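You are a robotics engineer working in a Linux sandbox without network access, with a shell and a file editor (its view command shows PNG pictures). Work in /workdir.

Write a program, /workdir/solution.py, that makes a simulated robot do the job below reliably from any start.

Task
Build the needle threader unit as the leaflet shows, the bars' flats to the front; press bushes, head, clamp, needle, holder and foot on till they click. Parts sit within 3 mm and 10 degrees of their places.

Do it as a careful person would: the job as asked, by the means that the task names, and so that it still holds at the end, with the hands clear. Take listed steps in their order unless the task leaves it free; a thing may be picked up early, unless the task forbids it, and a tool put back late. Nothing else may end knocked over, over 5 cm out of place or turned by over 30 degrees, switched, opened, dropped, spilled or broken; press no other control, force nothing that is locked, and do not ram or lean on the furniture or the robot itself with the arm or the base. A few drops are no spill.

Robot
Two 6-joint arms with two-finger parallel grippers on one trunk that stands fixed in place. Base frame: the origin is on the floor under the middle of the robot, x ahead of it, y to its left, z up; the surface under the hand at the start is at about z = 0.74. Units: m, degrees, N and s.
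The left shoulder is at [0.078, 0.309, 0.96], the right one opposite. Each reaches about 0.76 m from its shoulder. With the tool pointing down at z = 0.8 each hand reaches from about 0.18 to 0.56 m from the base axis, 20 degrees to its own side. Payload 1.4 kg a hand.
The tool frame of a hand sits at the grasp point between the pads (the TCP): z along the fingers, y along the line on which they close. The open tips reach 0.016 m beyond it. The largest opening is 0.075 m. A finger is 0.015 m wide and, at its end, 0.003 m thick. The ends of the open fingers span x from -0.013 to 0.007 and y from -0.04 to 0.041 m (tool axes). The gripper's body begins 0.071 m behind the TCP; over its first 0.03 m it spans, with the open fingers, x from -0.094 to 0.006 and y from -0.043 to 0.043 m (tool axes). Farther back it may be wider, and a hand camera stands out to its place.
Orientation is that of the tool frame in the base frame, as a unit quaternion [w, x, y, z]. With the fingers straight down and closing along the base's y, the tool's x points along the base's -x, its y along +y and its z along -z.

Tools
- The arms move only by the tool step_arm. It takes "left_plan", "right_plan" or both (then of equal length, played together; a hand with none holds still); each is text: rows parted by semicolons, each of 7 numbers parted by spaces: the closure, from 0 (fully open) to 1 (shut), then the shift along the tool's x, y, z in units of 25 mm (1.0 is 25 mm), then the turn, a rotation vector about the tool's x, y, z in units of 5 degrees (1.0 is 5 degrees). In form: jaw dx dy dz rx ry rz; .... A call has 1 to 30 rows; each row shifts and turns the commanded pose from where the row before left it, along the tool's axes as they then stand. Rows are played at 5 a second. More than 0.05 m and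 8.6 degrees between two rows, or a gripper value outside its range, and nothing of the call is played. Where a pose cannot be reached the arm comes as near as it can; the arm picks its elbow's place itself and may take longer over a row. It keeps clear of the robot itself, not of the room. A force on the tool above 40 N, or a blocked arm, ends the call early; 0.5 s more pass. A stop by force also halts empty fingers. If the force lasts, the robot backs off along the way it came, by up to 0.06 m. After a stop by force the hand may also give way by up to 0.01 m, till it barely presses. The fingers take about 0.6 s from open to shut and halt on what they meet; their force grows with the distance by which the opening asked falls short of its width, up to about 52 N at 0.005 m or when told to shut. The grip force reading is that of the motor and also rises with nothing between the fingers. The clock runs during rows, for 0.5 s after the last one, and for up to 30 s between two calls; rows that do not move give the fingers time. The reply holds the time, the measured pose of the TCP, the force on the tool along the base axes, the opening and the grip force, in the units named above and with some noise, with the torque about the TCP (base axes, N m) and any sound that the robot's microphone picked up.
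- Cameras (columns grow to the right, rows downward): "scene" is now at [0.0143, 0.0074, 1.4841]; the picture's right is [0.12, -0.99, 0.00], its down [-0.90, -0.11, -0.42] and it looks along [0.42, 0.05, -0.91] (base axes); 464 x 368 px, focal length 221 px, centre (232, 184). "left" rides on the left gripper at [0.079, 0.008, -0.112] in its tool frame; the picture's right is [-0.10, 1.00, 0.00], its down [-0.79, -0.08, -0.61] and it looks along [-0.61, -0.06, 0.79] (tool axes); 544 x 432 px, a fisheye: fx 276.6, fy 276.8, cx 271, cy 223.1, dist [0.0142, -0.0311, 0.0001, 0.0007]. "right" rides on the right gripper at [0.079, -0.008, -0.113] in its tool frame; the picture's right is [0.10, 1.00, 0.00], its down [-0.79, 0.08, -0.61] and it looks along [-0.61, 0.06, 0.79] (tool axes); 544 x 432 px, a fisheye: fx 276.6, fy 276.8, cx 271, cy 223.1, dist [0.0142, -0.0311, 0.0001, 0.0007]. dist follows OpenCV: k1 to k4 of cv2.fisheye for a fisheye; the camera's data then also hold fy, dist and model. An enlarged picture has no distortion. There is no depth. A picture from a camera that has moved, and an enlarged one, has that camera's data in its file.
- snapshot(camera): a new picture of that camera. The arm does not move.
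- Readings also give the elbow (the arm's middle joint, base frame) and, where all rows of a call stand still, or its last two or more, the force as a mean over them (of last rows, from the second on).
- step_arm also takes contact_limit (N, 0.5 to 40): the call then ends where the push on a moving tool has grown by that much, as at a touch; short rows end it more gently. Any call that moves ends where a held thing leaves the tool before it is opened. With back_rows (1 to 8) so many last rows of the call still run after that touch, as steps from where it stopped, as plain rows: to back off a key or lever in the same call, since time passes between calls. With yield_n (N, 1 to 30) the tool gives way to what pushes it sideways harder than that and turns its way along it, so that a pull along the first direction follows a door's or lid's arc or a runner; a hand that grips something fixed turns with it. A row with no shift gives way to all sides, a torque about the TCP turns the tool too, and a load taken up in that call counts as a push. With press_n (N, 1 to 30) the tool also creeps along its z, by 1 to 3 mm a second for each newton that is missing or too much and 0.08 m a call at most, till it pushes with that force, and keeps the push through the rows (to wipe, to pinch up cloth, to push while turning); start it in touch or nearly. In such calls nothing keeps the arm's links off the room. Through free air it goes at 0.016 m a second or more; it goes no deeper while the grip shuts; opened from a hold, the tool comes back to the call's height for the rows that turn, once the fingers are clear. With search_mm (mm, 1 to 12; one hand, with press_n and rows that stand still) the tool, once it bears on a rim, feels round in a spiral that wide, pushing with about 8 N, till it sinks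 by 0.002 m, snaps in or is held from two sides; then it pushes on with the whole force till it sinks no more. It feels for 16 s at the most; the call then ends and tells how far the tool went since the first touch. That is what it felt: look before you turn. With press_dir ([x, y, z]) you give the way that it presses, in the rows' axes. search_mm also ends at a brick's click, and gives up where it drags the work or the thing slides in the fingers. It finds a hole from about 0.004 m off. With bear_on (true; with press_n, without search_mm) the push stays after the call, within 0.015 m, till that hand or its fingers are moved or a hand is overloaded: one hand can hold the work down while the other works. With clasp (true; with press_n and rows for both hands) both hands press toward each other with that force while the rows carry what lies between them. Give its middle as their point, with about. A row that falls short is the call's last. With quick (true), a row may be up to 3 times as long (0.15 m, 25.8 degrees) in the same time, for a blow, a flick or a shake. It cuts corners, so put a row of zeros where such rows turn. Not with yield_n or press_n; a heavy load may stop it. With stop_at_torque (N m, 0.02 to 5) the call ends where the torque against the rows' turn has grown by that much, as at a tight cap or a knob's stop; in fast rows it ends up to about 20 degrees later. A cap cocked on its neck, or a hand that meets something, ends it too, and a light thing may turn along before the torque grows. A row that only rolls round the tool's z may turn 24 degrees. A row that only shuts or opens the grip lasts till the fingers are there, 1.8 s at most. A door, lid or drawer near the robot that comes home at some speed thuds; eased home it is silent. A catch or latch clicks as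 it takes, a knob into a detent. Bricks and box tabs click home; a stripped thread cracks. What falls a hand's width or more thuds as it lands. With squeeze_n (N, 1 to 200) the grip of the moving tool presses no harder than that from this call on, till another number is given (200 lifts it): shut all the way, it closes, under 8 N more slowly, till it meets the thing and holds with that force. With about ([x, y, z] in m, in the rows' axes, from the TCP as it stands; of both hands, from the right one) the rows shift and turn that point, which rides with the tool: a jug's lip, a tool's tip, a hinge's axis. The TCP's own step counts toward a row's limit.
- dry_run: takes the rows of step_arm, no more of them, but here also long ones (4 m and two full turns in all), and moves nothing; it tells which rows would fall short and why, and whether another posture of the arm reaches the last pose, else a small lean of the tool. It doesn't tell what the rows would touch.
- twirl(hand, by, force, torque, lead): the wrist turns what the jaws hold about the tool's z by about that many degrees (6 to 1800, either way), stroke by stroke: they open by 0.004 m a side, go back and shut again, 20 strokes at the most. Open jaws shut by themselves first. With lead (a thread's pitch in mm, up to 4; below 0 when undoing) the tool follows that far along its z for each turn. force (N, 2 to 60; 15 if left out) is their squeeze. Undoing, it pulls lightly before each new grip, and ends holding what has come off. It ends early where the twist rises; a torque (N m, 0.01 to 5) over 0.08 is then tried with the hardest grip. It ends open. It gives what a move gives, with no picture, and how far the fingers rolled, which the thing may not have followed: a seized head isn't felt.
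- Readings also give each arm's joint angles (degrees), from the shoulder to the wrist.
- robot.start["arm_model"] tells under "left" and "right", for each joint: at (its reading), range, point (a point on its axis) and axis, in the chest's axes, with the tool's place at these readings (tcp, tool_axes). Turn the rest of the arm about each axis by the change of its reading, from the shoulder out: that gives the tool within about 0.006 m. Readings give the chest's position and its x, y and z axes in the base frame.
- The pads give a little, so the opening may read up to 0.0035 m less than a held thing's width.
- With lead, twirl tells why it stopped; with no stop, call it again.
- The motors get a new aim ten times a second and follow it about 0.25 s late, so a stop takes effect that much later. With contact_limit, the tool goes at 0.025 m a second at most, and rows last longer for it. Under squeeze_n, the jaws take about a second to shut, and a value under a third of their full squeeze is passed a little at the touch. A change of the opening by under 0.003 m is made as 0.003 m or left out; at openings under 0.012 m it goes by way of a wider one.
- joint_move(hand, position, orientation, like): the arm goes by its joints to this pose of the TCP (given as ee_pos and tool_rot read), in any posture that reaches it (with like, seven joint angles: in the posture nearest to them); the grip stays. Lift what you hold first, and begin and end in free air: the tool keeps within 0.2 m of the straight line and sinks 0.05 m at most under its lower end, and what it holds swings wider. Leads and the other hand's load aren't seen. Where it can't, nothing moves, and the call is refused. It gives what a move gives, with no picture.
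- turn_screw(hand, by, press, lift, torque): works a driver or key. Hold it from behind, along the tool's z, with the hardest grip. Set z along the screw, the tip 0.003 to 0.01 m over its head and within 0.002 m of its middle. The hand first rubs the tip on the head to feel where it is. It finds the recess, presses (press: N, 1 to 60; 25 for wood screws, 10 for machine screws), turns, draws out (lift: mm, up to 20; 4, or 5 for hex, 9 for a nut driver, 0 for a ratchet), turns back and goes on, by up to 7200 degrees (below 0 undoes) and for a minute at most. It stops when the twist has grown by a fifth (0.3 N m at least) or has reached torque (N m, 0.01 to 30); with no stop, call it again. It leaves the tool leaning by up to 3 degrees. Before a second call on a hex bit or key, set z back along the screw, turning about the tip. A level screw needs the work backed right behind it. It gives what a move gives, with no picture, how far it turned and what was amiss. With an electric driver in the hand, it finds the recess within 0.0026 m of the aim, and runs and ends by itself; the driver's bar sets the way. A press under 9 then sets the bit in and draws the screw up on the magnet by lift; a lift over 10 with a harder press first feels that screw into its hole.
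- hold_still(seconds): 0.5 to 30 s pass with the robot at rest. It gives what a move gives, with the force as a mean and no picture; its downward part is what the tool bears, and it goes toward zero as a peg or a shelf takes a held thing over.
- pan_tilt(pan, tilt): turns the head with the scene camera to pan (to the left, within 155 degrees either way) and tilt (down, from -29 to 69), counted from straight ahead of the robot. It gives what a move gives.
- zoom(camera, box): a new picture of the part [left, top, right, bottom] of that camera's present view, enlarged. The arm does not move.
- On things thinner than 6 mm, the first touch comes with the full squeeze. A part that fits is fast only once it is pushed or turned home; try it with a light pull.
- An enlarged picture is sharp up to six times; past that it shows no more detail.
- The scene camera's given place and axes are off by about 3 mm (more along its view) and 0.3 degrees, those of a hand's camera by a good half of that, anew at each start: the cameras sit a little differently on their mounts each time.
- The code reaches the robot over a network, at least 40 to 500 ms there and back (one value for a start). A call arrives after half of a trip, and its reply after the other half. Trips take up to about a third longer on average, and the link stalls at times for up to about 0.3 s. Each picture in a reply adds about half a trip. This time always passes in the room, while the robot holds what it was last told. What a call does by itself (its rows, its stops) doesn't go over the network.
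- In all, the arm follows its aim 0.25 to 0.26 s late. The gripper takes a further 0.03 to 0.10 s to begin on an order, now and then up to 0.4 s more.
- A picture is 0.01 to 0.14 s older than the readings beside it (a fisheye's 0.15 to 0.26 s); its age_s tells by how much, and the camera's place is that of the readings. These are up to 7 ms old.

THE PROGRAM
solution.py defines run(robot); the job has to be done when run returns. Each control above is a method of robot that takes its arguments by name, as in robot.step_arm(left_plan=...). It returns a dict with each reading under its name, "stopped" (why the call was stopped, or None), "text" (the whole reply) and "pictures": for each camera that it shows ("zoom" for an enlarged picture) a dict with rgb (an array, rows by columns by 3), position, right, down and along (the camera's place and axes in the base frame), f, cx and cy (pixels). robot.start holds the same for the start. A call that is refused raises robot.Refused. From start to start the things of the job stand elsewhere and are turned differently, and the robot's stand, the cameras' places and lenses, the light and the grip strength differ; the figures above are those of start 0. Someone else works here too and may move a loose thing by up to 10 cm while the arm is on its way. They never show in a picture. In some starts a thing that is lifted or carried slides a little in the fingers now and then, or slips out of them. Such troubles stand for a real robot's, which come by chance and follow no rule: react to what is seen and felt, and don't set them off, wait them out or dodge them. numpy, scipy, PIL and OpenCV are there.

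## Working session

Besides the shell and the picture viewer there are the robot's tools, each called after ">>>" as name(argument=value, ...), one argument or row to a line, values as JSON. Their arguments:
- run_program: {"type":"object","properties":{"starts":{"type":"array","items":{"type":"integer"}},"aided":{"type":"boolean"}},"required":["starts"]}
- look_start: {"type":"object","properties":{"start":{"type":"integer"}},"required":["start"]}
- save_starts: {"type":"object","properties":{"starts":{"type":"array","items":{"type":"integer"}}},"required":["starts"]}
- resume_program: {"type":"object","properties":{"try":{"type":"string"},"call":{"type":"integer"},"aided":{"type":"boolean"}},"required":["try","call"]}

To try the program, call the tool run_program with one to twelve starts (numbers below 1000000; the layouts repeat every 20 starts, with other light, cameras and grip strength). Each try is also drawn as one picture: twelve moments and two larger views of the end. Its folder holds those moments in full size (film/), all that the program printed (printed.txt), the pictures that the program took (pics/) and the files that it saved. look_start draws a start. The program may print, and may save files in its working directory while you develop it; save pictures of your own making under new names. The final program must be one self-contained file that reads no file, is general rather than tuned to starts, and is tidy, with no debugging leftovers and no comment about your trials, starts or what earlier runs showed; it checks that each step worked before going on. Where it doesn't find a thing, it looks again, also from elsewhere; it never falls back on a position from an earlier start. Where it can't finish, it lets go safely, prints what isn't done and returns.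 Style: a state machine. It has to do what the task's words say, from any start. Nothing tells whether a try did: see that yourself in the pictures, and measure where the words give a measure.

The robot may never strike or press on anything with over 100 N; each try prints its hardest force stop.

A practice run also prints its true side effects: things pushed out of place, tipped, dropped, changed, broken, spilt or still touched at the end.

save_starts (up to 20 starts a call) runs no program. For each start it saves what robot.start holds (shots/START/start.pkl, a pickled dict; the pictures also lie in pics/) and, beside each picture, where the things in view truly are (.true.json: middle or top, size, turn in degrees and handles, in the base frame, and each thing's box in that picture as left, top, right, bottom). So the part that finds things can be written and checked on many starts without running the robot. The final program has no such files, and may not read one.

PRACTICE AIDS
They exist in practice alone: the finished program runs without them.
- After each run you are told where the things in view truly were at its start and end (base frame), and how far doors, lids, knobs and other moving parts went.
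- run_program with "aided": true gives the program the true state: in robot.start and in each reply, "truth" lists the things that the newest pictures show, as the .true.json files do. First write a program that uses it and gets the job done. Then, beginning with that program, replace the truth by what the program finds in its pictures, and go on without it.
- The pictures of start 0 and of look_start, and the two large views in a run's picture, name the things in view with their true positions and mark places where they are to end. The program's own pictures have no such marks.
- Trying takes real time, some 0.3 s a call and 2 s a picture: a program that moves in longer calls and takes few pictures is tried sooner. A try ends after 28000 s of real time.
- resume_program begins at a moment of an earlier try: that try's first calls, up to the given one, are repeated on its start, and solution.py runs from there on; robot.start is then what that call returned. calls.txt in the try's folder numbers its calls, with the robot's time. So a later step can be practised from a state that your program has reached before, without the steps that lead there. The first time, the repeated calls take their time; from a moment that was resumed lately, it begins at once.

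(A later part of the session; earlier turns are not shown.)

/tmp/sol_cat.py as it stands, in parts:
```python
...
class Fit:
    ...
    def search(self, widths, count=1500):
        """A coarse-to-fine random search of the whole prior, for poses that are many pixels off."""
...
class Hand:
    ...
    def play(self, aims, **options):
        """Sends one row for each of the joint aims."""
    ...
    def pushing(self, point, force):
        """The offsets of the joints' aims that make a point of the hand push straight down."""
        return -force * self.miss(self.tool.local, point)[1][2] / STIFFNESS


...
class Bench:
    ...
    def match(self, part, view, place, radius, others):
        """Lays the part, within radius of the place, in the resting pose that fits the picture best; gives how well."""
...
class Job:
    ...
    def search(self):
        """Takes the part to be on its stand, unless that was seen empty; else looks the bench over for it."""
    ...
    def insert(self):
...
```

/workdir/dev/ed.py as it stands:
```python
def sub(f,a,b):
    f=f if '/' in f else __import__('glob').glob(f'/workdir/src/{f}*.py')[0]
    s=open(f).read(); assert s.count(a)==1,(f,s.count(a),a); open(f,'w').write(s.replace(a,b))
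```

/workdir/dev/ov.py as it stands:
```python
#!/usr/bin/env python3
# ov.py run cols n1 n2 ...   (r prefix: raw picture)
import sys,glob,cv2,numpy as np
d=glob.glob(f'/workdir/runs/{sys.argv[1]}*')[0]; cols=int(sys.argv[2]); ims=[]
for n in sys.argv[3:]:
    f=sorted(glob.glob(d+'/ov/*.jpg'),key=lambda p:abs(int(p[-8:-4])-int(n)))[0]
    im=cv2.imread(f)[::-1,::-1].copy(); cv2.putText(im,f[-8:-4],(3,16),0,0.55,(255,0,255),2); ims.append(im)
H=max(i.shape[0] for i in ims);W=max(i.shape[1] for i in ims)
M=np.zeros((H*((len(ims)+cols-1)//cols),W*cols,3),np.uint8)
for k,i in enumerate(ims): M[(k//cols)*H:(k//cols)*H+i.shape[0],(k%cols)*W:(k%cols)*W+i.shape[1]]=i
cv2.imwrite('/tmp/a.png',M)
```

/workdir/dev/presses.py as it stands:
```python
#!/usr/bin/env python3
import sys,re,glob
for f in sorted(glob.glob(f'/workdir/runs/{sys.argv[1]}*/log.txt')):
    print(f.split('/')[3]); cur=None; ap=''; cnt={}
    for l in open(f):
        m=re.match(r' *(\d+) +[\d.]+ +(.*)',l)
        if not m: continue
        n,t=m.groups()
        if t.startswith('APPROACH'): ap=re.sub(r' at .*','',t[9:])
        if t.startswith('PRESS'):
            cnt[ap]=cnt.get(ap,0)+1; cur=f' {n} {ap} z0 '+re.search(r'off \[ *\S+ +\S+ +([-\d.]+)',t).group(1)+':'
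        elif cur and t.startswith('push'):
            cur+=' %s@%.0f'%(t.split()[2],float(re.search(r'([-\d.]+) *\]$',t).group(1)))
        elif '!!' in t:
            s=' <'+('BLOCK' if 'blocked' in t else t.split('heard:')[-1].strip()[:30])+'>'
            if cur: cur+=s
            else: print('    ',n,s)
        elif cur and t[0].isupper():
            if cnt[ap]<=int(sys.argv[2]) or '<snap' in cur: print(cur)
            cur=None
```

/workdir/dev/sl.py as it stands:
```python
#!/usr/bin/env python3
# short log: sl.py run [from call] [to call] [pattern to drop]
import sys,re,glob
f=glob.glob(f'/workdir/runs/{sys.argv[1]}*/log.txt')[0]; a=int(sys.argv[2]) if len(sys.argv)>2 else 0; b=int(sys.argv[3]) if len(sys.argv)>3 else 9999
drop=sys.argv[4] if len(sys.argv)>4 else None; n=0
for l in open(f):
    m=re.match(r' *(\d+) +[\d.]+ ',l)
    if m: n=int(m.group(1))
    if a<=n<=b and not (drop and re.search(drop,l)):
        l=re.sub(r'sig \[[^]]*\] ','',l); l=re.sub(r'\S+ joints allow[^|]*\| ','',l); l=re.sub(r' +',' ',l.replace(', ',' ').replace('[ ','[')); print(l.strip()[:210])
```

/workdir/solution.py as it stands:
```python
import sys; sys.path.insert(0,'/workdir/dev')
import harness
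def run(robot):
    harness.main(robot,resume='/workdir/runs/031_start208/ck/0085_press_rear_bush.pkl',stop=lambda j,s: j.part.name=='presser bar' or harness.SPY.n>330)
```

>>> resume_program(
  try="031_start208",
  call=85,
  aided=true,
)

```text
start 208: the program ran to its end; ended at 472 s after 247 calls; force stops 0; side effects: tu bush1 is still touched; picture: runs/034_start208/film.png
truly, at the start (base frame, m): threader shaft middle [0.57, 0.14, 0.812], turned -90.0 degrees; needle bar middle [0.571, -0.13, 0.818], turned -90.0 degrees; presser bar middle [0.571, -0.195, 0.835], turned -90.0 degrees; oil ring middle [0.5, -0.13, 0.764], turned -90.0 degrees; presser spring middle [0.5, -0.195, 0.778], turned -90.0 degrees; presser collar middle [0.5, -0.26, 0.765], turned -90.0 degrees; return spring middle [0.57, 0.205, 0.772], turned -90.0 degrees; threader lever middle [0.5, 0.155, 0.766], turned -90.0 degrees; bronze bush middle [0.635, 0.248, 0.748], turned 91.0 degrees; bronze bush middle [0.394, 0.079, 0.761], turned -95.0 degrees; threader head middle [0.445, 0.136, 0.767], turned -90.0 degrees; needle clamp middle [0.44, -0.136, 0.77], turned -90.0 degrees; foot holder middle [0.438, -0.195, 0.771], turned -90.0 degrees; zigzag foot middle [0.435, -0.26, 0.765], turned -90.0 degrees; head frame middle [0.5, 0.005, 0.818], turned -90.0 degrees; threader parts board middle [0.475, 0.005, 0.758], turned -90.0 degrees
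truly, at the end (base frame, m): threader shaft middle [0.571, 0.14, 0.812], turned -90.0 degrees; needle bar middle [0.571, -0.13, 0.818], turned -90.0 degrees; presser bar middle [0.571, -0.195, 0.835], turned -90.0 degrees; oil ring middle [0.5, -0.13, 0.764], turned -90.0 degrees; presser spring middle [0.5, -0.195, 0.778], turned -90.0 degrees; presser collar middle [0.5, -0.26, 0.765], turned -90.0 degrees; return spring middle [0.57, 0.205, 0.772], turned -90.0 degrees; threader lever middle [0.5, 0.155, 0.766], turned -90.0 degrees; stop collar middle [0.5, 0.23, 0.765], turned -90.0 degrees; bronze bush middle [0.497, -0.007, 0.871], turned 74.0 degrees; bronze bush middle [0.517, -0.007, 0.85], turned -151.0 degrees; threader head middle [0.445, 0.136, 0.767], turned -90.0 degrees; needle clamp middle [0.44, -0.136, 0.77], turned -90.0 degrees; machine needle middle [0.38, -0.13, 0.772], turned -90.0 degrees; foot holder middle [0.438, -0.195, 0.771], turned -90.0 degrees; zigzag foot middle [0.435, -0.26, 0.765], turned -90.0 degrees
the push on the rear bush ended: stopped in row 1 (right hand): the arm was blocked; the commanded pose is now the measured one
the push on the rear bush ended: stopped in row 1 (right hand): the arm was blocked; the commanded pose is now the measured one
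the push on the rear bush ended: stopped in row 1 (right hand): the arm was blocked (hand on something outside); the commanded pose is now the measured one
the push on the rear bush ended: stopped in row 1 (right hand): the arm was blocked; the commanded pose is now the measured one
the push on the rear bush ended: stopped in row 1 (right hand): the arm was blocked; the commanded pose is now the measured one
the push on the front bush ended: stopped in row 1 (left hand): the arm was blocked (hand on something outside); the commanded pose is now the measured one
the push on the front bush ended: stopped in row 1 (right hand): the arm was blocked (hand on something outside); the commanded pose is now the measured one
the push on the front bush ended: stopped in row 1 (right hand): the arm was blocked (hand on something outside); the commanded pose is now the measured one
```

```bash
cd /workdir; python3 dev/presses.py 034 9
```

```text
034_start208
 85  z0 1.34: 1.4@5 1.3@11 0.7@14 -1.4@19 <BLOCK>
 114 rear bush right (30, 35) (30, 35) z0 1.66: 1.7@4 1.4@9 0.9@14 <BLOCK>
 140 rear bush right (30, 35) (30, 35) z0 1.39: 1.4@6 1.1@10 0.7@17 <BLOCK>
 175 rear bush right (30, 35) (30, 35) z0 1.63: 1.4@6 1.5@12 0.9@17 <BLOCK>
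 197 rear bush right (30, 35) (30, 35) z0 1.66: 1.5@4 1.1@10 0.8@16 <BLOCK>
 235 front bush left (0, 34) (-30, 35) z0 7.28: 7.5@5 1.5@6 0.8@11 0.0@17 <BLOCK>
 271 front bush right (30, 35) (30, 35) z0 1.33: 1.5@6 1.5@9 1.1@13 -0.5@18 <BLOCK>
 302 front bush right (30, 35) (30, 35) z0 1.44: 1.4@5 1.1@10 0.7@14 <BLOCK>
```

```bash
cd /workdir; python3 - <<'EOF'
import sys; sys.path.insert(0,'dev')
from ed import sub
sub('s8',"""            for share in (0.2, 0.4, 0.55, 0.7, 0.8, 0.9, 1, 1):
                if hand.clicks <= 0:
                    hand.play([base + hand.pushing(part.local[:3, 3], share * push)])
""","""            for shares in (0.25, 0.25, 0.5, 0.5), (0.65, 0.75, 0.75, 0.75, 0.5), (0.7, 0.85, 1, 1, 1, 1, 0.75, 0.5):
                if hand.clicks <= 0:
                    hand.play([base + hand.pushing(part.local[:3, 3], share * push) for share in shares])
""")
EOF
sed -i 's/SPY.n>330/SPY.n>200/' solution.py
```

```text
(no output)
```

>>> resume_program(
  try="031_start208",
  call=85,
  aided=true,
)

```text
start 208: the program ran to its end; ended at 228 s after 57 calls; force stops 0; side effects: none; picture: runs/035_start208/film.png
truly, at the start (base frame, m): threader shaft middle [0.57, 0.14, 0.812], turned -90.0 degrees; needle bar middle [0.571, -0.13, 0.818], turned -90.0 degrees; presser bar middle [0.571, -0.195, 0.835], turned -90.0 degrees; oil ring middle [0.5, -0.13, 0.764], turned -90.0 degrees; presser spring middle [0.5, -0.195, 0.778], turned -90.0 degrees; presser collar middle [0.5, -0.26, 0.765], turned -90.0 degrees; return spring middle [0.57, 0.205, 0.772], turned -90.0 degrees; threader lever middle [0.5, 0.155, 0.766], turned -90.0 degrees; bronze bush middle [0.635, 0.248, 0.748], turned 91.0 degrees; bronze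 bush middle [0.394, 0.079, 0.761], turned -95.0 degrees; threader head middle [0.445, 0.136, 0.767], turned -90.0 degrees; needle clamp middle [0.44, -0.136, 0.77], turned -90.0 degrees; foot holder middle [0.438, -0.195, 0.771], turned -90.0 degrees; zigzag foot middle [0.435, -0.26, 0.765], turned -90.0 degrees; head frame middle [0.5, 0.005, 0.818], turned -90.0 degrees; threader parts board middle [0.475, 0.005, 0.758], turned -90.0 degrees
truly, at the end (base frame, m): threader shaft middle [0.57, 0.14, 0.812], turned -90.0 degrees; needle bar middle [0.571, -0.13, 0.818], turned -90.0 degrees; presser bar middle [0.571, -0.195, 0.835], turned -90.0 degrees; oil ring middle [0.5, -0.13, 0.764], turned -90.0 degrees; presser spring middle [0.5, -0.195, 0.778], turned -90.0 degrees; presser collar middle [0.5, -0.26, 0.765], turned -90.0 degrees; return spring middle [0.57, 0.205, 0.772], turned -90.0 degrees; threader lever middle [0.5, 0.155, 0.766], turned -90.0 degrees; bronze bush middle [0.498, -0.007, 0.849], turned 60.0 degrees; bronze bush middle [0.517, -0.007, 0.848], turned -112.0 degrees; threader head middle [0.445, 0.136, 0.767], turned -90.0 degrees; needle clamp middle [0.44, -0.136, 0.77], turned -90.0 degrees; machine needle middle [0.38, -0.13, 0.772], turned -90.0 degrees; foot holder middle [0.438, -0.195, 0.771], turned -90.0 degrees; zigzag foot middle [0.435, -0.26, 0.765], turned -90.0 degrees; head frame middle [0.5, 0.005, 0.818], turned -90.0 degrees
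```

```bash
cd /workdir; python3 dev/presses.py 035 9
```

```text
035_start208
 85  z0 1.34: 0.7@13 0.5@15 -0.1@16 0.9@4
     91  <snap>
 135 front bush left (0, 34) (-30, 35) z0 0.95: 0.3@12 0.1@14 <snap> -1.2@15 -0.1@3
```

```bash
cd /workdir; python3 dev/summ.py 031_start204 | cut -c1-240; python3 dev/sl.py 031_start204 140 235 'nudge|alt|real|settle' | cut -c1-170
```

```text
031_start204 calls 1509 real 4170
    28 rear bush    l-45>-30/25  c61 n19  w <snap>
    89 front bush   l0>-15/25  c49 n13 [ 0.3 -0.3 0.3] <snap>
   138 presser bar  l-32>-32/50 l-16>-16/50  c826 n559 [-0.5 0.9 0.9] w w w w w back_off@242 w w w back_off@323 w w w back_off@372 w w w back_off@436 w w w w w back_off@522 w w w back_off@593 w w w back_off@669 w w w w back_off@746 w w w w 
   964 needle bar   l-32>-32/45  c49 n18 [0.5 0.6 0.7] w
  1013 shaft        l-8>-8/35  c42 n12 [-0.8 0.1 0.7] w
  1055 presser spri l-45>0/40  c36 n8 [-0.1 0.6 -0.4] 
  1091 return sprin l0>-90/35  c31 n6 [-0.3 0.5 -0.1] 
  1122 oil ring     l-30>0/40  c39 n11 [0.3 0.2 0.1] 
  1161 lever        l0>0/35  c34 n11 [0.8 0.1 0.5] 
  1195 presser coll r15>28/40 l-62>-30/35  c74 n23 [ 0.5 -0.3 0. ] rel@1266
  1269 stop collar  l0>-45/30  c34 n10 [ 0.4 -0.2 -0.2] 
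  1303 head         l-90>-90/30  c48 n14 [-0.4 -0. 0.2] w w w <snap>
  1351 clamp        l0>0/30  c58 n24 [-0.1 -0.3 -0. ] <snap>
  1409 needle       l-32>-32/30 l-32>-32/30 r93>78/44 l3>-77/16 l4>-77/16 l91>-77/32 r87>78/44  c100 n9 [-120.5 -129.2 -182.7] search@1434 miss_part@1439 search@1439 miss_part@1455 search@1455 miss_part@1471 search@1471 miss_part@1492 searc
142 233.0 fit W all 0.54/1266 part 0.69/213 left [0.9 0.7 -0.8 -0.1 0.2 0.6]
142 233.0 true presser bar [-0.2 -0.2 -0.4] yaw 0/0 tilt 0/0
143 233.0 fit Z all 0.84/364 part 0.82/269 left [0.1 -0.0 0.0 0.0 0.0 0.0]
143 233.0 true presser bar [-0.2 -0.2 -0.4] yaw 0/0 tilt 0/0
143 233.0 GRASP presser bar
144 236.6 slide 25 miss [2.47 0.55 -0.26 -0.21 -0.25 0.35] F [-1.1 1.8 -1.8] gap 20.7
148 243.1 slide 14 miss [1.38 0.86 1.51 -0.08 0.14 0.07] F [-2.8 1.1 -0.7] gap 20.7
155 250.8 fit Z all 0.75/300 part 0.73/269 left [0.6 0.6 -0.6 -0.0 0.0 0.0]
155 250.8 true presser bar [-0.2 -0.2 -0.4] yaw 0/0 tilt 0/0
158 254.8 fit Z all 0.64/213 part 0.59/184 left [0.2 0.5 -0.1 -0.0 0.0 0.0] presser b [-0.0 -0.1 -0.0 0.1 0.0 -0.5]
158 254.8 true presser bar [-1.2 -0. -0.3] yaw 0/-0 tilt 0/0
158 254.8 LIFT presser bar gap 5.7 off [ 52.97 -188.06 -25.8 ] tilt [0.03 -0.11] yaw -0.5 hold [-0.59 -0.06 0.51 0.31 0.73 -1.3 ]
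159 258.9 slide 37 miss [2.28 -2.74 1.43 -0.08 -0.27 -0.05] F [2.9 -2.6 -0.7] gap 5.7
159 258.9 CARRY presser bar gap 5.7 off [ 50.21 -185.17 9.73] tilt [0.3 -0.19] yaw -0.5
161 264.7 fit W all 0.48/1414 part 0.51/216 left [-0.3 -3.3 -0.4 0.1 -0.1 -0.1] presser b [0.0 0.0 0.0 0.0 -0.0 -0.2]
161 264.7 MOVED presser bar [-1. 0.2 -7.8] yaw -1/0 tilt 1/1 [511. 93. 940.]
162 264.7 fit Z all 0.59/1289 part 0.75/146 left [0.2 -0.0 0.6 -0.0 -0.0 -0.0] presser b [0.1 0.1 0.0 0.1 0.1 -1.0]
162 264.7 true presser bar [-1.5 0.4 -7.2] yaw -1/-1 tilt 1/1
162 264.7 ALIGN presser bar gap 5.7 off [-6.44 -0.03 86.1 ] tilt [0.95 -0.28] yaw -0.9 hold [-0.46 0.01 0.53 0.36 0.8 -2.32]
163 268.0 slide 6 miss [1.83 1.09 -0.01 -0.1 -0.26 0.29] F [-0.4 0.3 0.6] gap 5.7
178 286.0 fit Z all 0.60/1294 part 0.68/144 left [-0.6 0.0 -0.2 -0.0 -0.0 0.0] presser b [0.2 0.0 0.1 0.1 0.1 -1.1]
178 286.0 true presser bar [-1. 0.6 -7.1] yaw -1/-1 tilt 2/1
193 304.6 fit Z all 0.61/1317 part 0.70/146 left [0.2 1.4 -0.1 -0.1 -0.0 -0.1] presser b [0.1 0.1 0.0 0.0 0.0 -1.0]
193 304.6 true presser bar [-1.7 0.6 -7.9] yaw -2/-1 tilt 2/1
208 323.3 fit Z all 0.59/1305 part 0.67/146 left [-0.0 -0.8 -0.0 0.0 0.0 0.1] presser b [0.2 0.1 0.1 0.1 0.0 -1.0]
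208 323.3 true presser bar [-0.9 1.2 -7.6] yaw -1/-0 tilt 2/0
223 342.2 fit Z all 0.61/1304 part 0.68/148 left [0.1 0.7 -0.1 -0.1 -0.0 -0.0] presser b [0.1 0.1 0.0 0.1 0.1 -1.1]
223 342.2 true presser bar [-1.7 0.7 -7.4] yaw -1/-1 tilt 2/1
223 342.2 ENGAGE presser bar gap 5.7 off [-0.92 0.29 81.24] tilt [0.03 -0.72] yaw -1.0
224 344.4 push depth 77.1 xy [-1.2 -0.6] tilt [0.4 -0.7] M [-0.01 -0.06 -0.01] F [-1.3 0.7 0.4]
225 345.9 push depth 74.1 xy [-1.4 -0.7] tilt [0.7 -0.8] M [0.01 -0.04 0. ] F [-1. 1.1 0.7]
225 345.9 INSERT presser bar gap 5.7 off [-1.38 -0.69 74.07] tilt [0.69 -0.84] yaw -1.1
226 348.7 slide 15 miss [0.45 0.96 0.88 -0.25 -0.19 0.03] F [0.5 0. 1. ] gap 5.7
227 351.6 slide 15 miss [0.62 0.74 0.64 -0.12 0.16 0.09] F [-0.5 -0.1 -0.6] gap 5.7
228 354.5 slide 15 miss [-0.76 -0.46 0.36 -0.06 0.12 -0.04] F [-0.5 -0.7 -0.1] gap 5.7
229 357.4 slide 15 miss [-0.65 0.32 -3.63 0.1 0.21 -0.01] F [-2. 0.5 3.1] gap 5.7
230 360.1 slide 15 miss [-2.44 0.5 -13.49 0.46 1.44 -0.05] F [-4.4 0.6 6.4] gap 5.7
234 367.8 wiggle 0.5 depth 14.4 -> 13.9 [-0.22 0.28 -0.45] F [-3.1 0.7 4.6]
235 371.1 wiggle 1.2 depth 13.9 -> 6.9 [0.23 0.02 -6.84] F [-1.2 -0.1 1.2]
```

```bash
cd /workdir; cat > dev/slides.py <<'EOF'
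#!/usr/bin/env python3
# held parts whose true place differs from the estimate, or whose hold has changed
import sys,re,glob
import numpy as np
for f in sorted(sum((glob.glob(f'/workdir/runs/{p}*/log.txt') for p in sys.argv[1:]),[])):
    state=''; last=None; hold=None
    for l in open(f):
        m=re.match(r' *(\d+) +[\d.]+ +(.*)',l)
        if not m: continue
        n,t=m.groups(); w=t.split()[0]
        if w.isupper() and w not in('MOVED','TROUBLE'): state=w; name=' '.join(t.split(' gap')[0].split()[1:])
        vec=lambda s:np.array(re.search(r'\[(.*?)\]',s).group(1).split(),float)
        if w in('LIFT','ALIGN') and 'hold' in t:
            h=vec(t.split('hold')[1])
            if w=='ALIGN' and hold is not None and np.abs((h-hold)/[1.5,1.5,1.5,3,3,90]).max()>1: print(f[14:26],n,name,'hold changed',(h-hold).round(1))
            hold=h
        if w in('true','MOVED') and state in('CARRY','ALIGN','PRESS') and name in t:
            e=vec(t)
            if np.abs(e).max()>2.6 and (last is None or last[0]!=name or np.abs(e-last[1]).max()>2): print(f[14:26],n,state,re.sub(' +',' ',t)[:80]); last=name,e
EOF
python3 dev/slides.py 028 029 030 031
```

```text
028_start100 58 CARRY true rear bush [ 6.2 -2.8 1. ] yaw 227/15 tilt 0/0 
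028_start101 361 CARRY true return spring [ 0.9 0. -2.9] yaw -90/-89 tilt 0/1 Traceback (most recent call last):
  File "/workdir/dev/slides.py", line 15, in <module>
    if w=='ALIGN' and hold is not None and np.abs((h-hold)/[1.5,1.5,1.5,3,3,90]).max()>1: print(f[14:26],n,name,'hold changed',(h-hold).round(1))
                                                  ~~~~~~~~^~~~~~~~~~~~~~~~~~~~~
ValueError: operands could not be broadcast together with shapes (3,) (6,) 
```

```bash
cd /workdir; cat src/s4_vision.py
```

```text
# ---------------------------------------------------------------- pictures and edge fitting

def camera_pose(picture):
    axes = np.column_stack([picture['right'], picture['down'], picture['along']])
    return pose(np.array(picture['position']) * 1000, Rotation.from_matrix(axes).as_matrix())


class View:
    """One picture, tied to the body of the camera that took it."""

    BINS = 12

    def __init__(self, picture, camera, offset=None):
        self.camera, self.offset = camera, np.eye(4) if offset is None else offset
        self.rgb = np.asarray(picture['rgb'])
        self.image = self.rgb.astype(np.float32)
        self.size = np.array(self.rgb.shape[1::-1])
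        self.focal = np.array([picture['f'], picture.get('fy', picture['f'])])
        self.centre = np.array([picture['cx'], picture['cy']])
        self.dist = picture.get('dist')
        self.spacing = 3.0 if self.focal[0] < 400 else 6.0
        self.maps = {}

    def world(self):
        return self.camera.world() @ self.offset

    def project(self, points):
        local = carry(inverse(self.world()), points)
        if self.dist is None:
            return self.centre + self.focal * local[..., :2] / np.maximum(local[..., 2:], 1e-3)
        off_axis = np.linalg.norm(local[..., :2], axis=-1, keepdims=True) + 1e-9
        angle = np.minimum(np.arctan2(off_axis, local[..., 2:]), 1.35)
        bent = angle * np.polyval(np.r_[self.dist[::-1], 1], angle ** 2)
        return self.centre + self.focal * local[..., :2] * bent / off_axis

    def rays(self, pixels):
        plane = (np.asarray(pixels, float) - self.centre) / self.focal
        if self.dist is not None:
            plane = cv2.fisheye.undistortPoints(plane.reshape(-1, 1, 2), np.eye(3), np.array(self.dist)).reshape(plane.shape)
        return unit(np.concatenate([plane, np.ones_like(plane[..., :1])], axis=-1)) @ self.world()[:3, :3].T

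    def on_level(self, pixels, height):
        eye, rays = self.world()[:3, 3], self.rays(pixels)
        return eye + rays * (height - eye[2]) / np.minimum(rays[..., 2:], -1e-3)

    def contains(self, pixels, margin=4):
        inside = np.all((pixels > margin) & (pixels < self.size - margin), axis=-1)
        if self.dist is not None:
            inside &= np.linalg.norm((pixels - self.centre) / self.focal, axis=-1) < 1.0
        return inside

    def takes_in(self, body):
        """Whether some of the body may be in the picture."""
        points = carry(body.world(), body.shape.dots[::5])
        return np.any(self.contains(self.project(points), -60) & ((points - self.world()[:3, 3]) @ self.world()[:3, 2] > 0))

    def box_round(self, places, width, shape=1.0):
        """A box for an enlargement: at least so wide, round the places, and shape times as high as wide."""
        pixels = np.clip(self.project(np.reshape(places, (-1, 3))), 0, self.size)
        size = min(max(width, np.ptp(pixels, axis=0).max() + 0.6 * width), self.size.min()) * np.array([1, shape])
        corner = np.clip((pixels.min(0) + pixels.max(0) - size) / 2, 0, self.size - size).astype(int)
        return [int(v) for v in (*corner, *(corner + size))]

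    def outline(self, body):
        """Evenly spaced points on those edges of the body that face the camera."""
        shape, T = body.shape, body.world()
        eye = carry(inverse(T), self.world()[:3, 3])
        start, span = shape.edges[:, :3], shape.edges[:, 3:6]
        sight = eye - start
        first, second = (np.einsum('ij,ij->i', sight, shape.edges[:, k:k + 3]) > 0 for k in (6, 9))
        which = np.flatnonzero((first != second) | (first & shape.crease) | (shape.edges[:, 13] != 0))
        ends = self.project(carry(T, np.stack([start[which], start[which] + span[which]])))
        lengths = np.linalg.norm(ends[1] - ends[0], axis=1) * self.contains(ends, -30).all(0)
        total = np.cumsum(lengths)
        marks = np.arange(self.spacing / 2, lengths.sum(), self.spacing)
        index = np.searchsorted(total, marks)
        fraction, which = 1 - (total[index] - marks) / lengths[index], which[index]
        points = start[which] + span[which] * fraction[:, None]
        points += unit(np.cross(span[which], sight[which])) * shape.edges[which, 13:]
        rim = first[which] != second[which]
        return dict(points=carry(T, points), along=unit(span[which]) @ T[:3, :3].T, sunk=shape.edges[which, 12],
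                    weight=body.weight * np.where(rim, 1.0, 0.6), piece=which, fraction=fraction)

    def samples(self, bodies, obstacles):
        """The visible edge points of the bodies; 'owner' tells whose each is."""
        parts = [self.outline(body) for body in bodies]
        found = {key: np.concatenate([p[key] for p in parts]) for key in parts[0]}
        found['owner'] = np.repeat(np.arange(len(bodies)), [len(p['sunk']) for p in parts])
        keep = self.contains(self.project(found['points']))
        origins = found['points'] + found['sunk'][:, None] * UP
        for other in obstacles:
            back = inverse(other.world())
            keep[keep] = ~other.shape.hides(carry(back, origins[keep]), carry(back, self.world()[:3, 3]))
        return {key: value[keep] for key, value in found.items()}

    def linearise(self, points, along, riders, free):
        """Pixels of the points, their edge normals, and how the pixels follow steps of the free bodies."""
        pixels = self.project(points)
        rate = np.stack([self.project(points + 0.01 * e) - pixels for e in np.eye(3)], axis=2) / 0.01
        tangent = unit(np.einsum('nij,nj->ni', rate, along))
        columns = []
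        for body, rides in zip(free, riders):
            T = body.world()
            sign = rides.astype(float) - self.camera.rides_on(body)
            spin = np.cross((points - T[:3, 3])[:, None], rate)
            columns.append(np.concatenate([rate @ T[:3, :3], spin @ T[:3, :3]], axis=2) * sign[:, None, None])
        return pixels, np.c_[-tangent[:, 1], tangent[:, 0]], np.concatenate(columns or [rate[..., :0]], axis=2)

    def edges_across(self, pixels, normals, reach):
        """Offsets and strengths (0 to 1) of the picture's edges along the normals through the pixels."""
        offsets = np.arange(-reach - 2, reach + 3, dtype=np.float32)
        tangents = np.c_[normals[:, 1], -normals[:, 0]]
        lines = []
        for side in np.array([-0.4, 0, 0.4]) * self.spacing:
            grid = ((pixels + side * tangents - 0.5)[:, None] + normals[:, None] * offsets[:, None]).astype(np.float32)
            lines.append(cv2.remap(self.image, grid, None, cv2.INTER_CUBIC, borderMode=cv2.BORDER_REPLICATE))
        mean = sum(lines) / 3
        across = np.linalg.norm(mean[:, 2:] - mean[:, :-2], axis=2) / 2
        lengthwise = np.linalg.norm(lines[2] - lines[0], axis=2)[:, 2:-2] / (0.8 * self.spacing)
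        before, middle, after = across[:, :-2], across[:, 1:-1], across[:, 2:]
        peak = (middle > before) & (middle >= after)
        shift = 0.5 * (before - after) / np.minimum(before - 2 * middle + after, -1e-6)
        clear = np.maximum(middle - 1.5 * lengthwise, 0) ** 2 * 121 / (mean[:, 2:-2].mean(2).clip(0) + 12)
        return offsets[2:-2] + np.clip(shift, -0.5, 0.5), peak * clear / (clear + 60)

    @staticmethod
    def bins(normals):
        return np.round(np.arctan2(normals[:, 1], normals[:, 0]) / np.pi * View.BINS).astype(int) % View.BINS

    def closeness(self, width):
        """For each direction, a map of how near an edge of that direction is, less what chance gives."""
        if 'edges' not in self.maps:
            dx, dy = (cv2.Scharr(22 * np.sqrt(self.image + 12), cv2.CV_32F, *order) / 32 for order in ((1, 0), (0, 1)))
            strongest = np.argmax(dx * dx + dy * dy, axis=2)[..., None]
            dx, dy = (np.take_along_axis(d, strongest, 2)[..., 0] for d in (dx, dy))
            found = cv2.Canny((dx * 16).astype(np.int16), (dy * 16).astype(np.int16), 60, 100, L2gradient=True) > 0
            angle = np.arctan2(dy, dx) / np.pi * self.BINS
            self.maps['edges'] = [cv2.distanceTransform((~(found & (np.abs((angle - k + self.BINS / 2) % self.BINS - self.BINS / 2) < 1)))
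                                                        .astype(np.uint8), cv2.DIST_L2, 3) for k in range(self.BINS)]
        if width not in self.maps:
            near = [np.maximum(1 - d / (2 * width), 0) for d in self.maps['edges']]
            window = (int(10 * width) | 1,) * 2
            self.maps[width] = np.stack([n - 0.7 * cv2.blur(n, window) for n in near])
        return self.maps[width]


class Fit:
    """Moves the free bodies, within their covariances, till the model's edges lie on the pictures' edges."""

    def __init__(self, views, bodies, obstacles, free):
        self.views, self.bodies, self.obstacles, self.free = views, bodies, obstacles, free
        self.priors = [body.local for body in free]
        self.resample()

    def resample(self):
        self.sets = []
        for view in self.views:
            found = view.samples(self.bodies, self.obstacles)
            frames = np.array([inverse(body.world()) for body in self.bodies])[found['owner']]
            found['points'] = np.einsum('nij,nj->ni', frames[:, :3, :3], found['points']) + frames[:, :3, 3]
            found['along'] = np.einsum('nij,nj->ni', frames[:, :3, :3], found['along'])
            found['weight'] /= np.sqrt(1 + np.bincount(found['owner'])[found['owner']] / 60)
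            if len(found['owner']):
                self.sets.append((view, found))

    def linearise(self, view, found):
        frames = np.array([body.world() for body in self.bodies])[found['owner']]
        points = np.einsum('nij,nj->ni', frames[:, :3, :3], found['points']) + frames[:, :3, 3]
        along = np.einsum('nij,nj->ni', frames[:, :3, :3], found['along'])
        riders = [np.array([body.rides_on(f) for body in self.bodies])[found['owner']] for f in self.free]
        return view.linearise(points, along, riders, self.free)

    def prior(self):
        """The free bodies' offsets from their priors, and the inverse of their joint covariance."""
        information = np.zeros((6 * len(self.free),) * 2)
        for k, body in enumerate(self.free):
            information[6 * k:6 * k + 6, 6 * k:6 * k + 6] = np.linalg.inv(body.cov)
        return np.concatenate([step_between(p, body.local) for p, body in zip(self.priors, self.free)]), information

    def move(self, step):
        for k, body in enumerate(self.free):
            body.local = stepped(body.local, step[6 * k:6 * k + 6])

    def solve(self, loose=()):
        """Searches as widely as the covariances call for, then refines; the loose bodies are freed for that last part."""
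        cov = block_diag(*(body.cov for body in self.free))
        blur = max([0] + [np.sqrt(np.percentile(np.einsum('nij,jk,nik->n', rates, cov, rates), 80))
                          for rates in (self.linearise(view, found)[2] for view, found in self.sets)])
        if blur > 2:
            self.search([width for width in (24, 12, 6) if width < 0.9 * blur] + [3])
        self.free, self.priors = self.free + list(loose), self.priors + [body.local for body in loose]
        self.refine([4, 3, 2, 1.5, 1, 1] if loose else [3, 2, 1.5, 1, 1])

    def search(self, widths, count=1500):
        """A coarse-to-fine random search of the whole prior, for poses that are many pixels off."""
        random = np.random.default_rng(0)
        offset, information = self.prior()
        terms, stiffness = [], 0
        for view, found in self.sets:
            pixels, normals, rates = self.linearise(view, found)
            pick = random.permutation(len(pixels))[:400]
            bins = View.bins(normals[pick])
            terms.append((view, pixels[pick].astype(np.float32), rates[pick].astype(np.float32), bins, found['weight'][pick]))
            across = np.einsum('ni,nij->nj', normals, rates)
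            stiffness = stiffness + across.T @ across / len(across) / len(self.sets)
        if not terms:
            return
        steps = random.multivariate_normal(-offset, np.linalg.inv(information), 2 * count)
        for width in np.repeat(widths, 2):
            score = -0.25 * np.einsum('ni,ij,nj->n', steps + offset, information, steps + offset)
            for view, pixels, rates, bins, weight in terms:
                u, v = (np.clip(pixels[:, k] + steps.astype(np.float32) @ rates[:, k].T, 0, view.size[k] - 1).astype(int) for k in (0, 1))
                score += view.closeness(width)[bins, v, u] @ weight * 100 / (weight.sum() + 30)
            best = steps[np.argsort(-score)[:count // 25]]
            jitter = np.linalg.inv(4 * information + 8 * stiffness / width ** 2)
            steps = np.r_[best, np.repeat(best, 24, axis=0) + random.multivariate_normal(0 * offset, jitter, 24 * len(best))]
        self.move(steps[0])
        self.resample()

    def refine(self, widths):
        """Gauss-Newton with soft matches that narrow from width to width."""
        for width in widths:
            offset, information = self.prior()
            terms = []
            for view, found in self.sets:
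                pixels, normals, rates = self.linearise(view, found)
                terms.append((np.einsum('ni,nij->nj', normals, rates), found['weight'],
                              *view.edges_across(pixels, normals, int(3 * width + 1))))
            step, total = 0 * offset, information
            for _ in range(4):
                total, pull = information.copy(), -information @ offset
                for rates, weight, places, strengths in terms:
                    match = strengths * np.exp(-0.5 * ((places - (rates @ step)[:, None]) / width) ** 2)
                    match *= (weight / (match.sum(1) + 0.15) / max(width, 1.0) ** 2)[:, None]
                    total += (rates.T * match.sum(1)) @ rates
                    pull += rates.T @ (match * places).sum(1)
                step = np.linalg.solve(total, pull)
            self.move(step)
        self.cov = np.linalg.inv(total)

    def support(self, bodies):
        """The share of those bodies' visible edges that the pictures show, beyond chance, and their number."""
        hits, chance, count = 0.0, 0.0, 0
        for view, found in self.sets:
            mine = np.array([body in bodies for body in self.bodies])[found['owner']]
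            if mine.any():
                pixels, normals, _ = self.linearise(view, found)
                places, strengths = view.edges_across(pixels[mine], normals[mine], 12)
                hits += np.minimum((strengths * (np.abs(places) < 1.25)).sum(1), 1).sum()
                chance += strengths.sum() / 10
                count += mine.sum()
        return (hits - chance) / max(count - chance, 1), count
```

```bash
cd /workdir; python3 dev/slides.py 031 | cut -c1-120; python3 dev/summ.py 031_start215 short | cut -c1-200;  python3 dev/summ.py 031_start206 short | cut -c1-200
```

```text
031_start215 calls 740 real 2095
   152 needle bar   r16>16/40  c102 n21  w w w back_off@188 w w w back_off@208 w w w back_off@230
   326 return sprin l-15>-90/35  c30 n4  <pop> <snap>
   462 stop collar  l-15>-60/25 l-75>-75/25  c44 n6  rel@503
   586 needle       r90>90/20  c77 n47  <snap>
031_start206 calls 947 real 2641
    73 front bush   l-5>-16/44 l18>30/4 l-1>-86/28 l-86>-16/44 l-23>-15/20 l-15>-15/16 l-15>-15/20  c216 n69  miss_part@79 search@79 rel@204 rel@238 <snap> <pop> rel@261 rel@286 <snap>
   618 head         l-90>-90/30  c87 n36  w w w back_off@669 w w w <snap>
   744 needle       l-90>-90/25  c82 n52  <snap>
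   876 foot         l0>0/30 l0>0/20  c70 n20  <snap> rel@943Traceback (most recent call last):
  File "/workdir/dev/slides.py", line 15, in <module>
    if w=='ALIGN' and hold is not None and np.abs((h-hold)/[1.5,1.5,1.5,3,3,90]).max()>1: print(f[14:26],n,name,'hold changed',(h-hold).round(1))
                                                  ~~~~~~~~^~~~~~~~~~~~~~~~~~~~~
ValueError: operands could not be broadcast together with shapes (3,) (6,) 
```

```bash
cd /workdir; python3 dev/ov.py 031_start204 2 158 161 162 178
```

```text
(no output)
```

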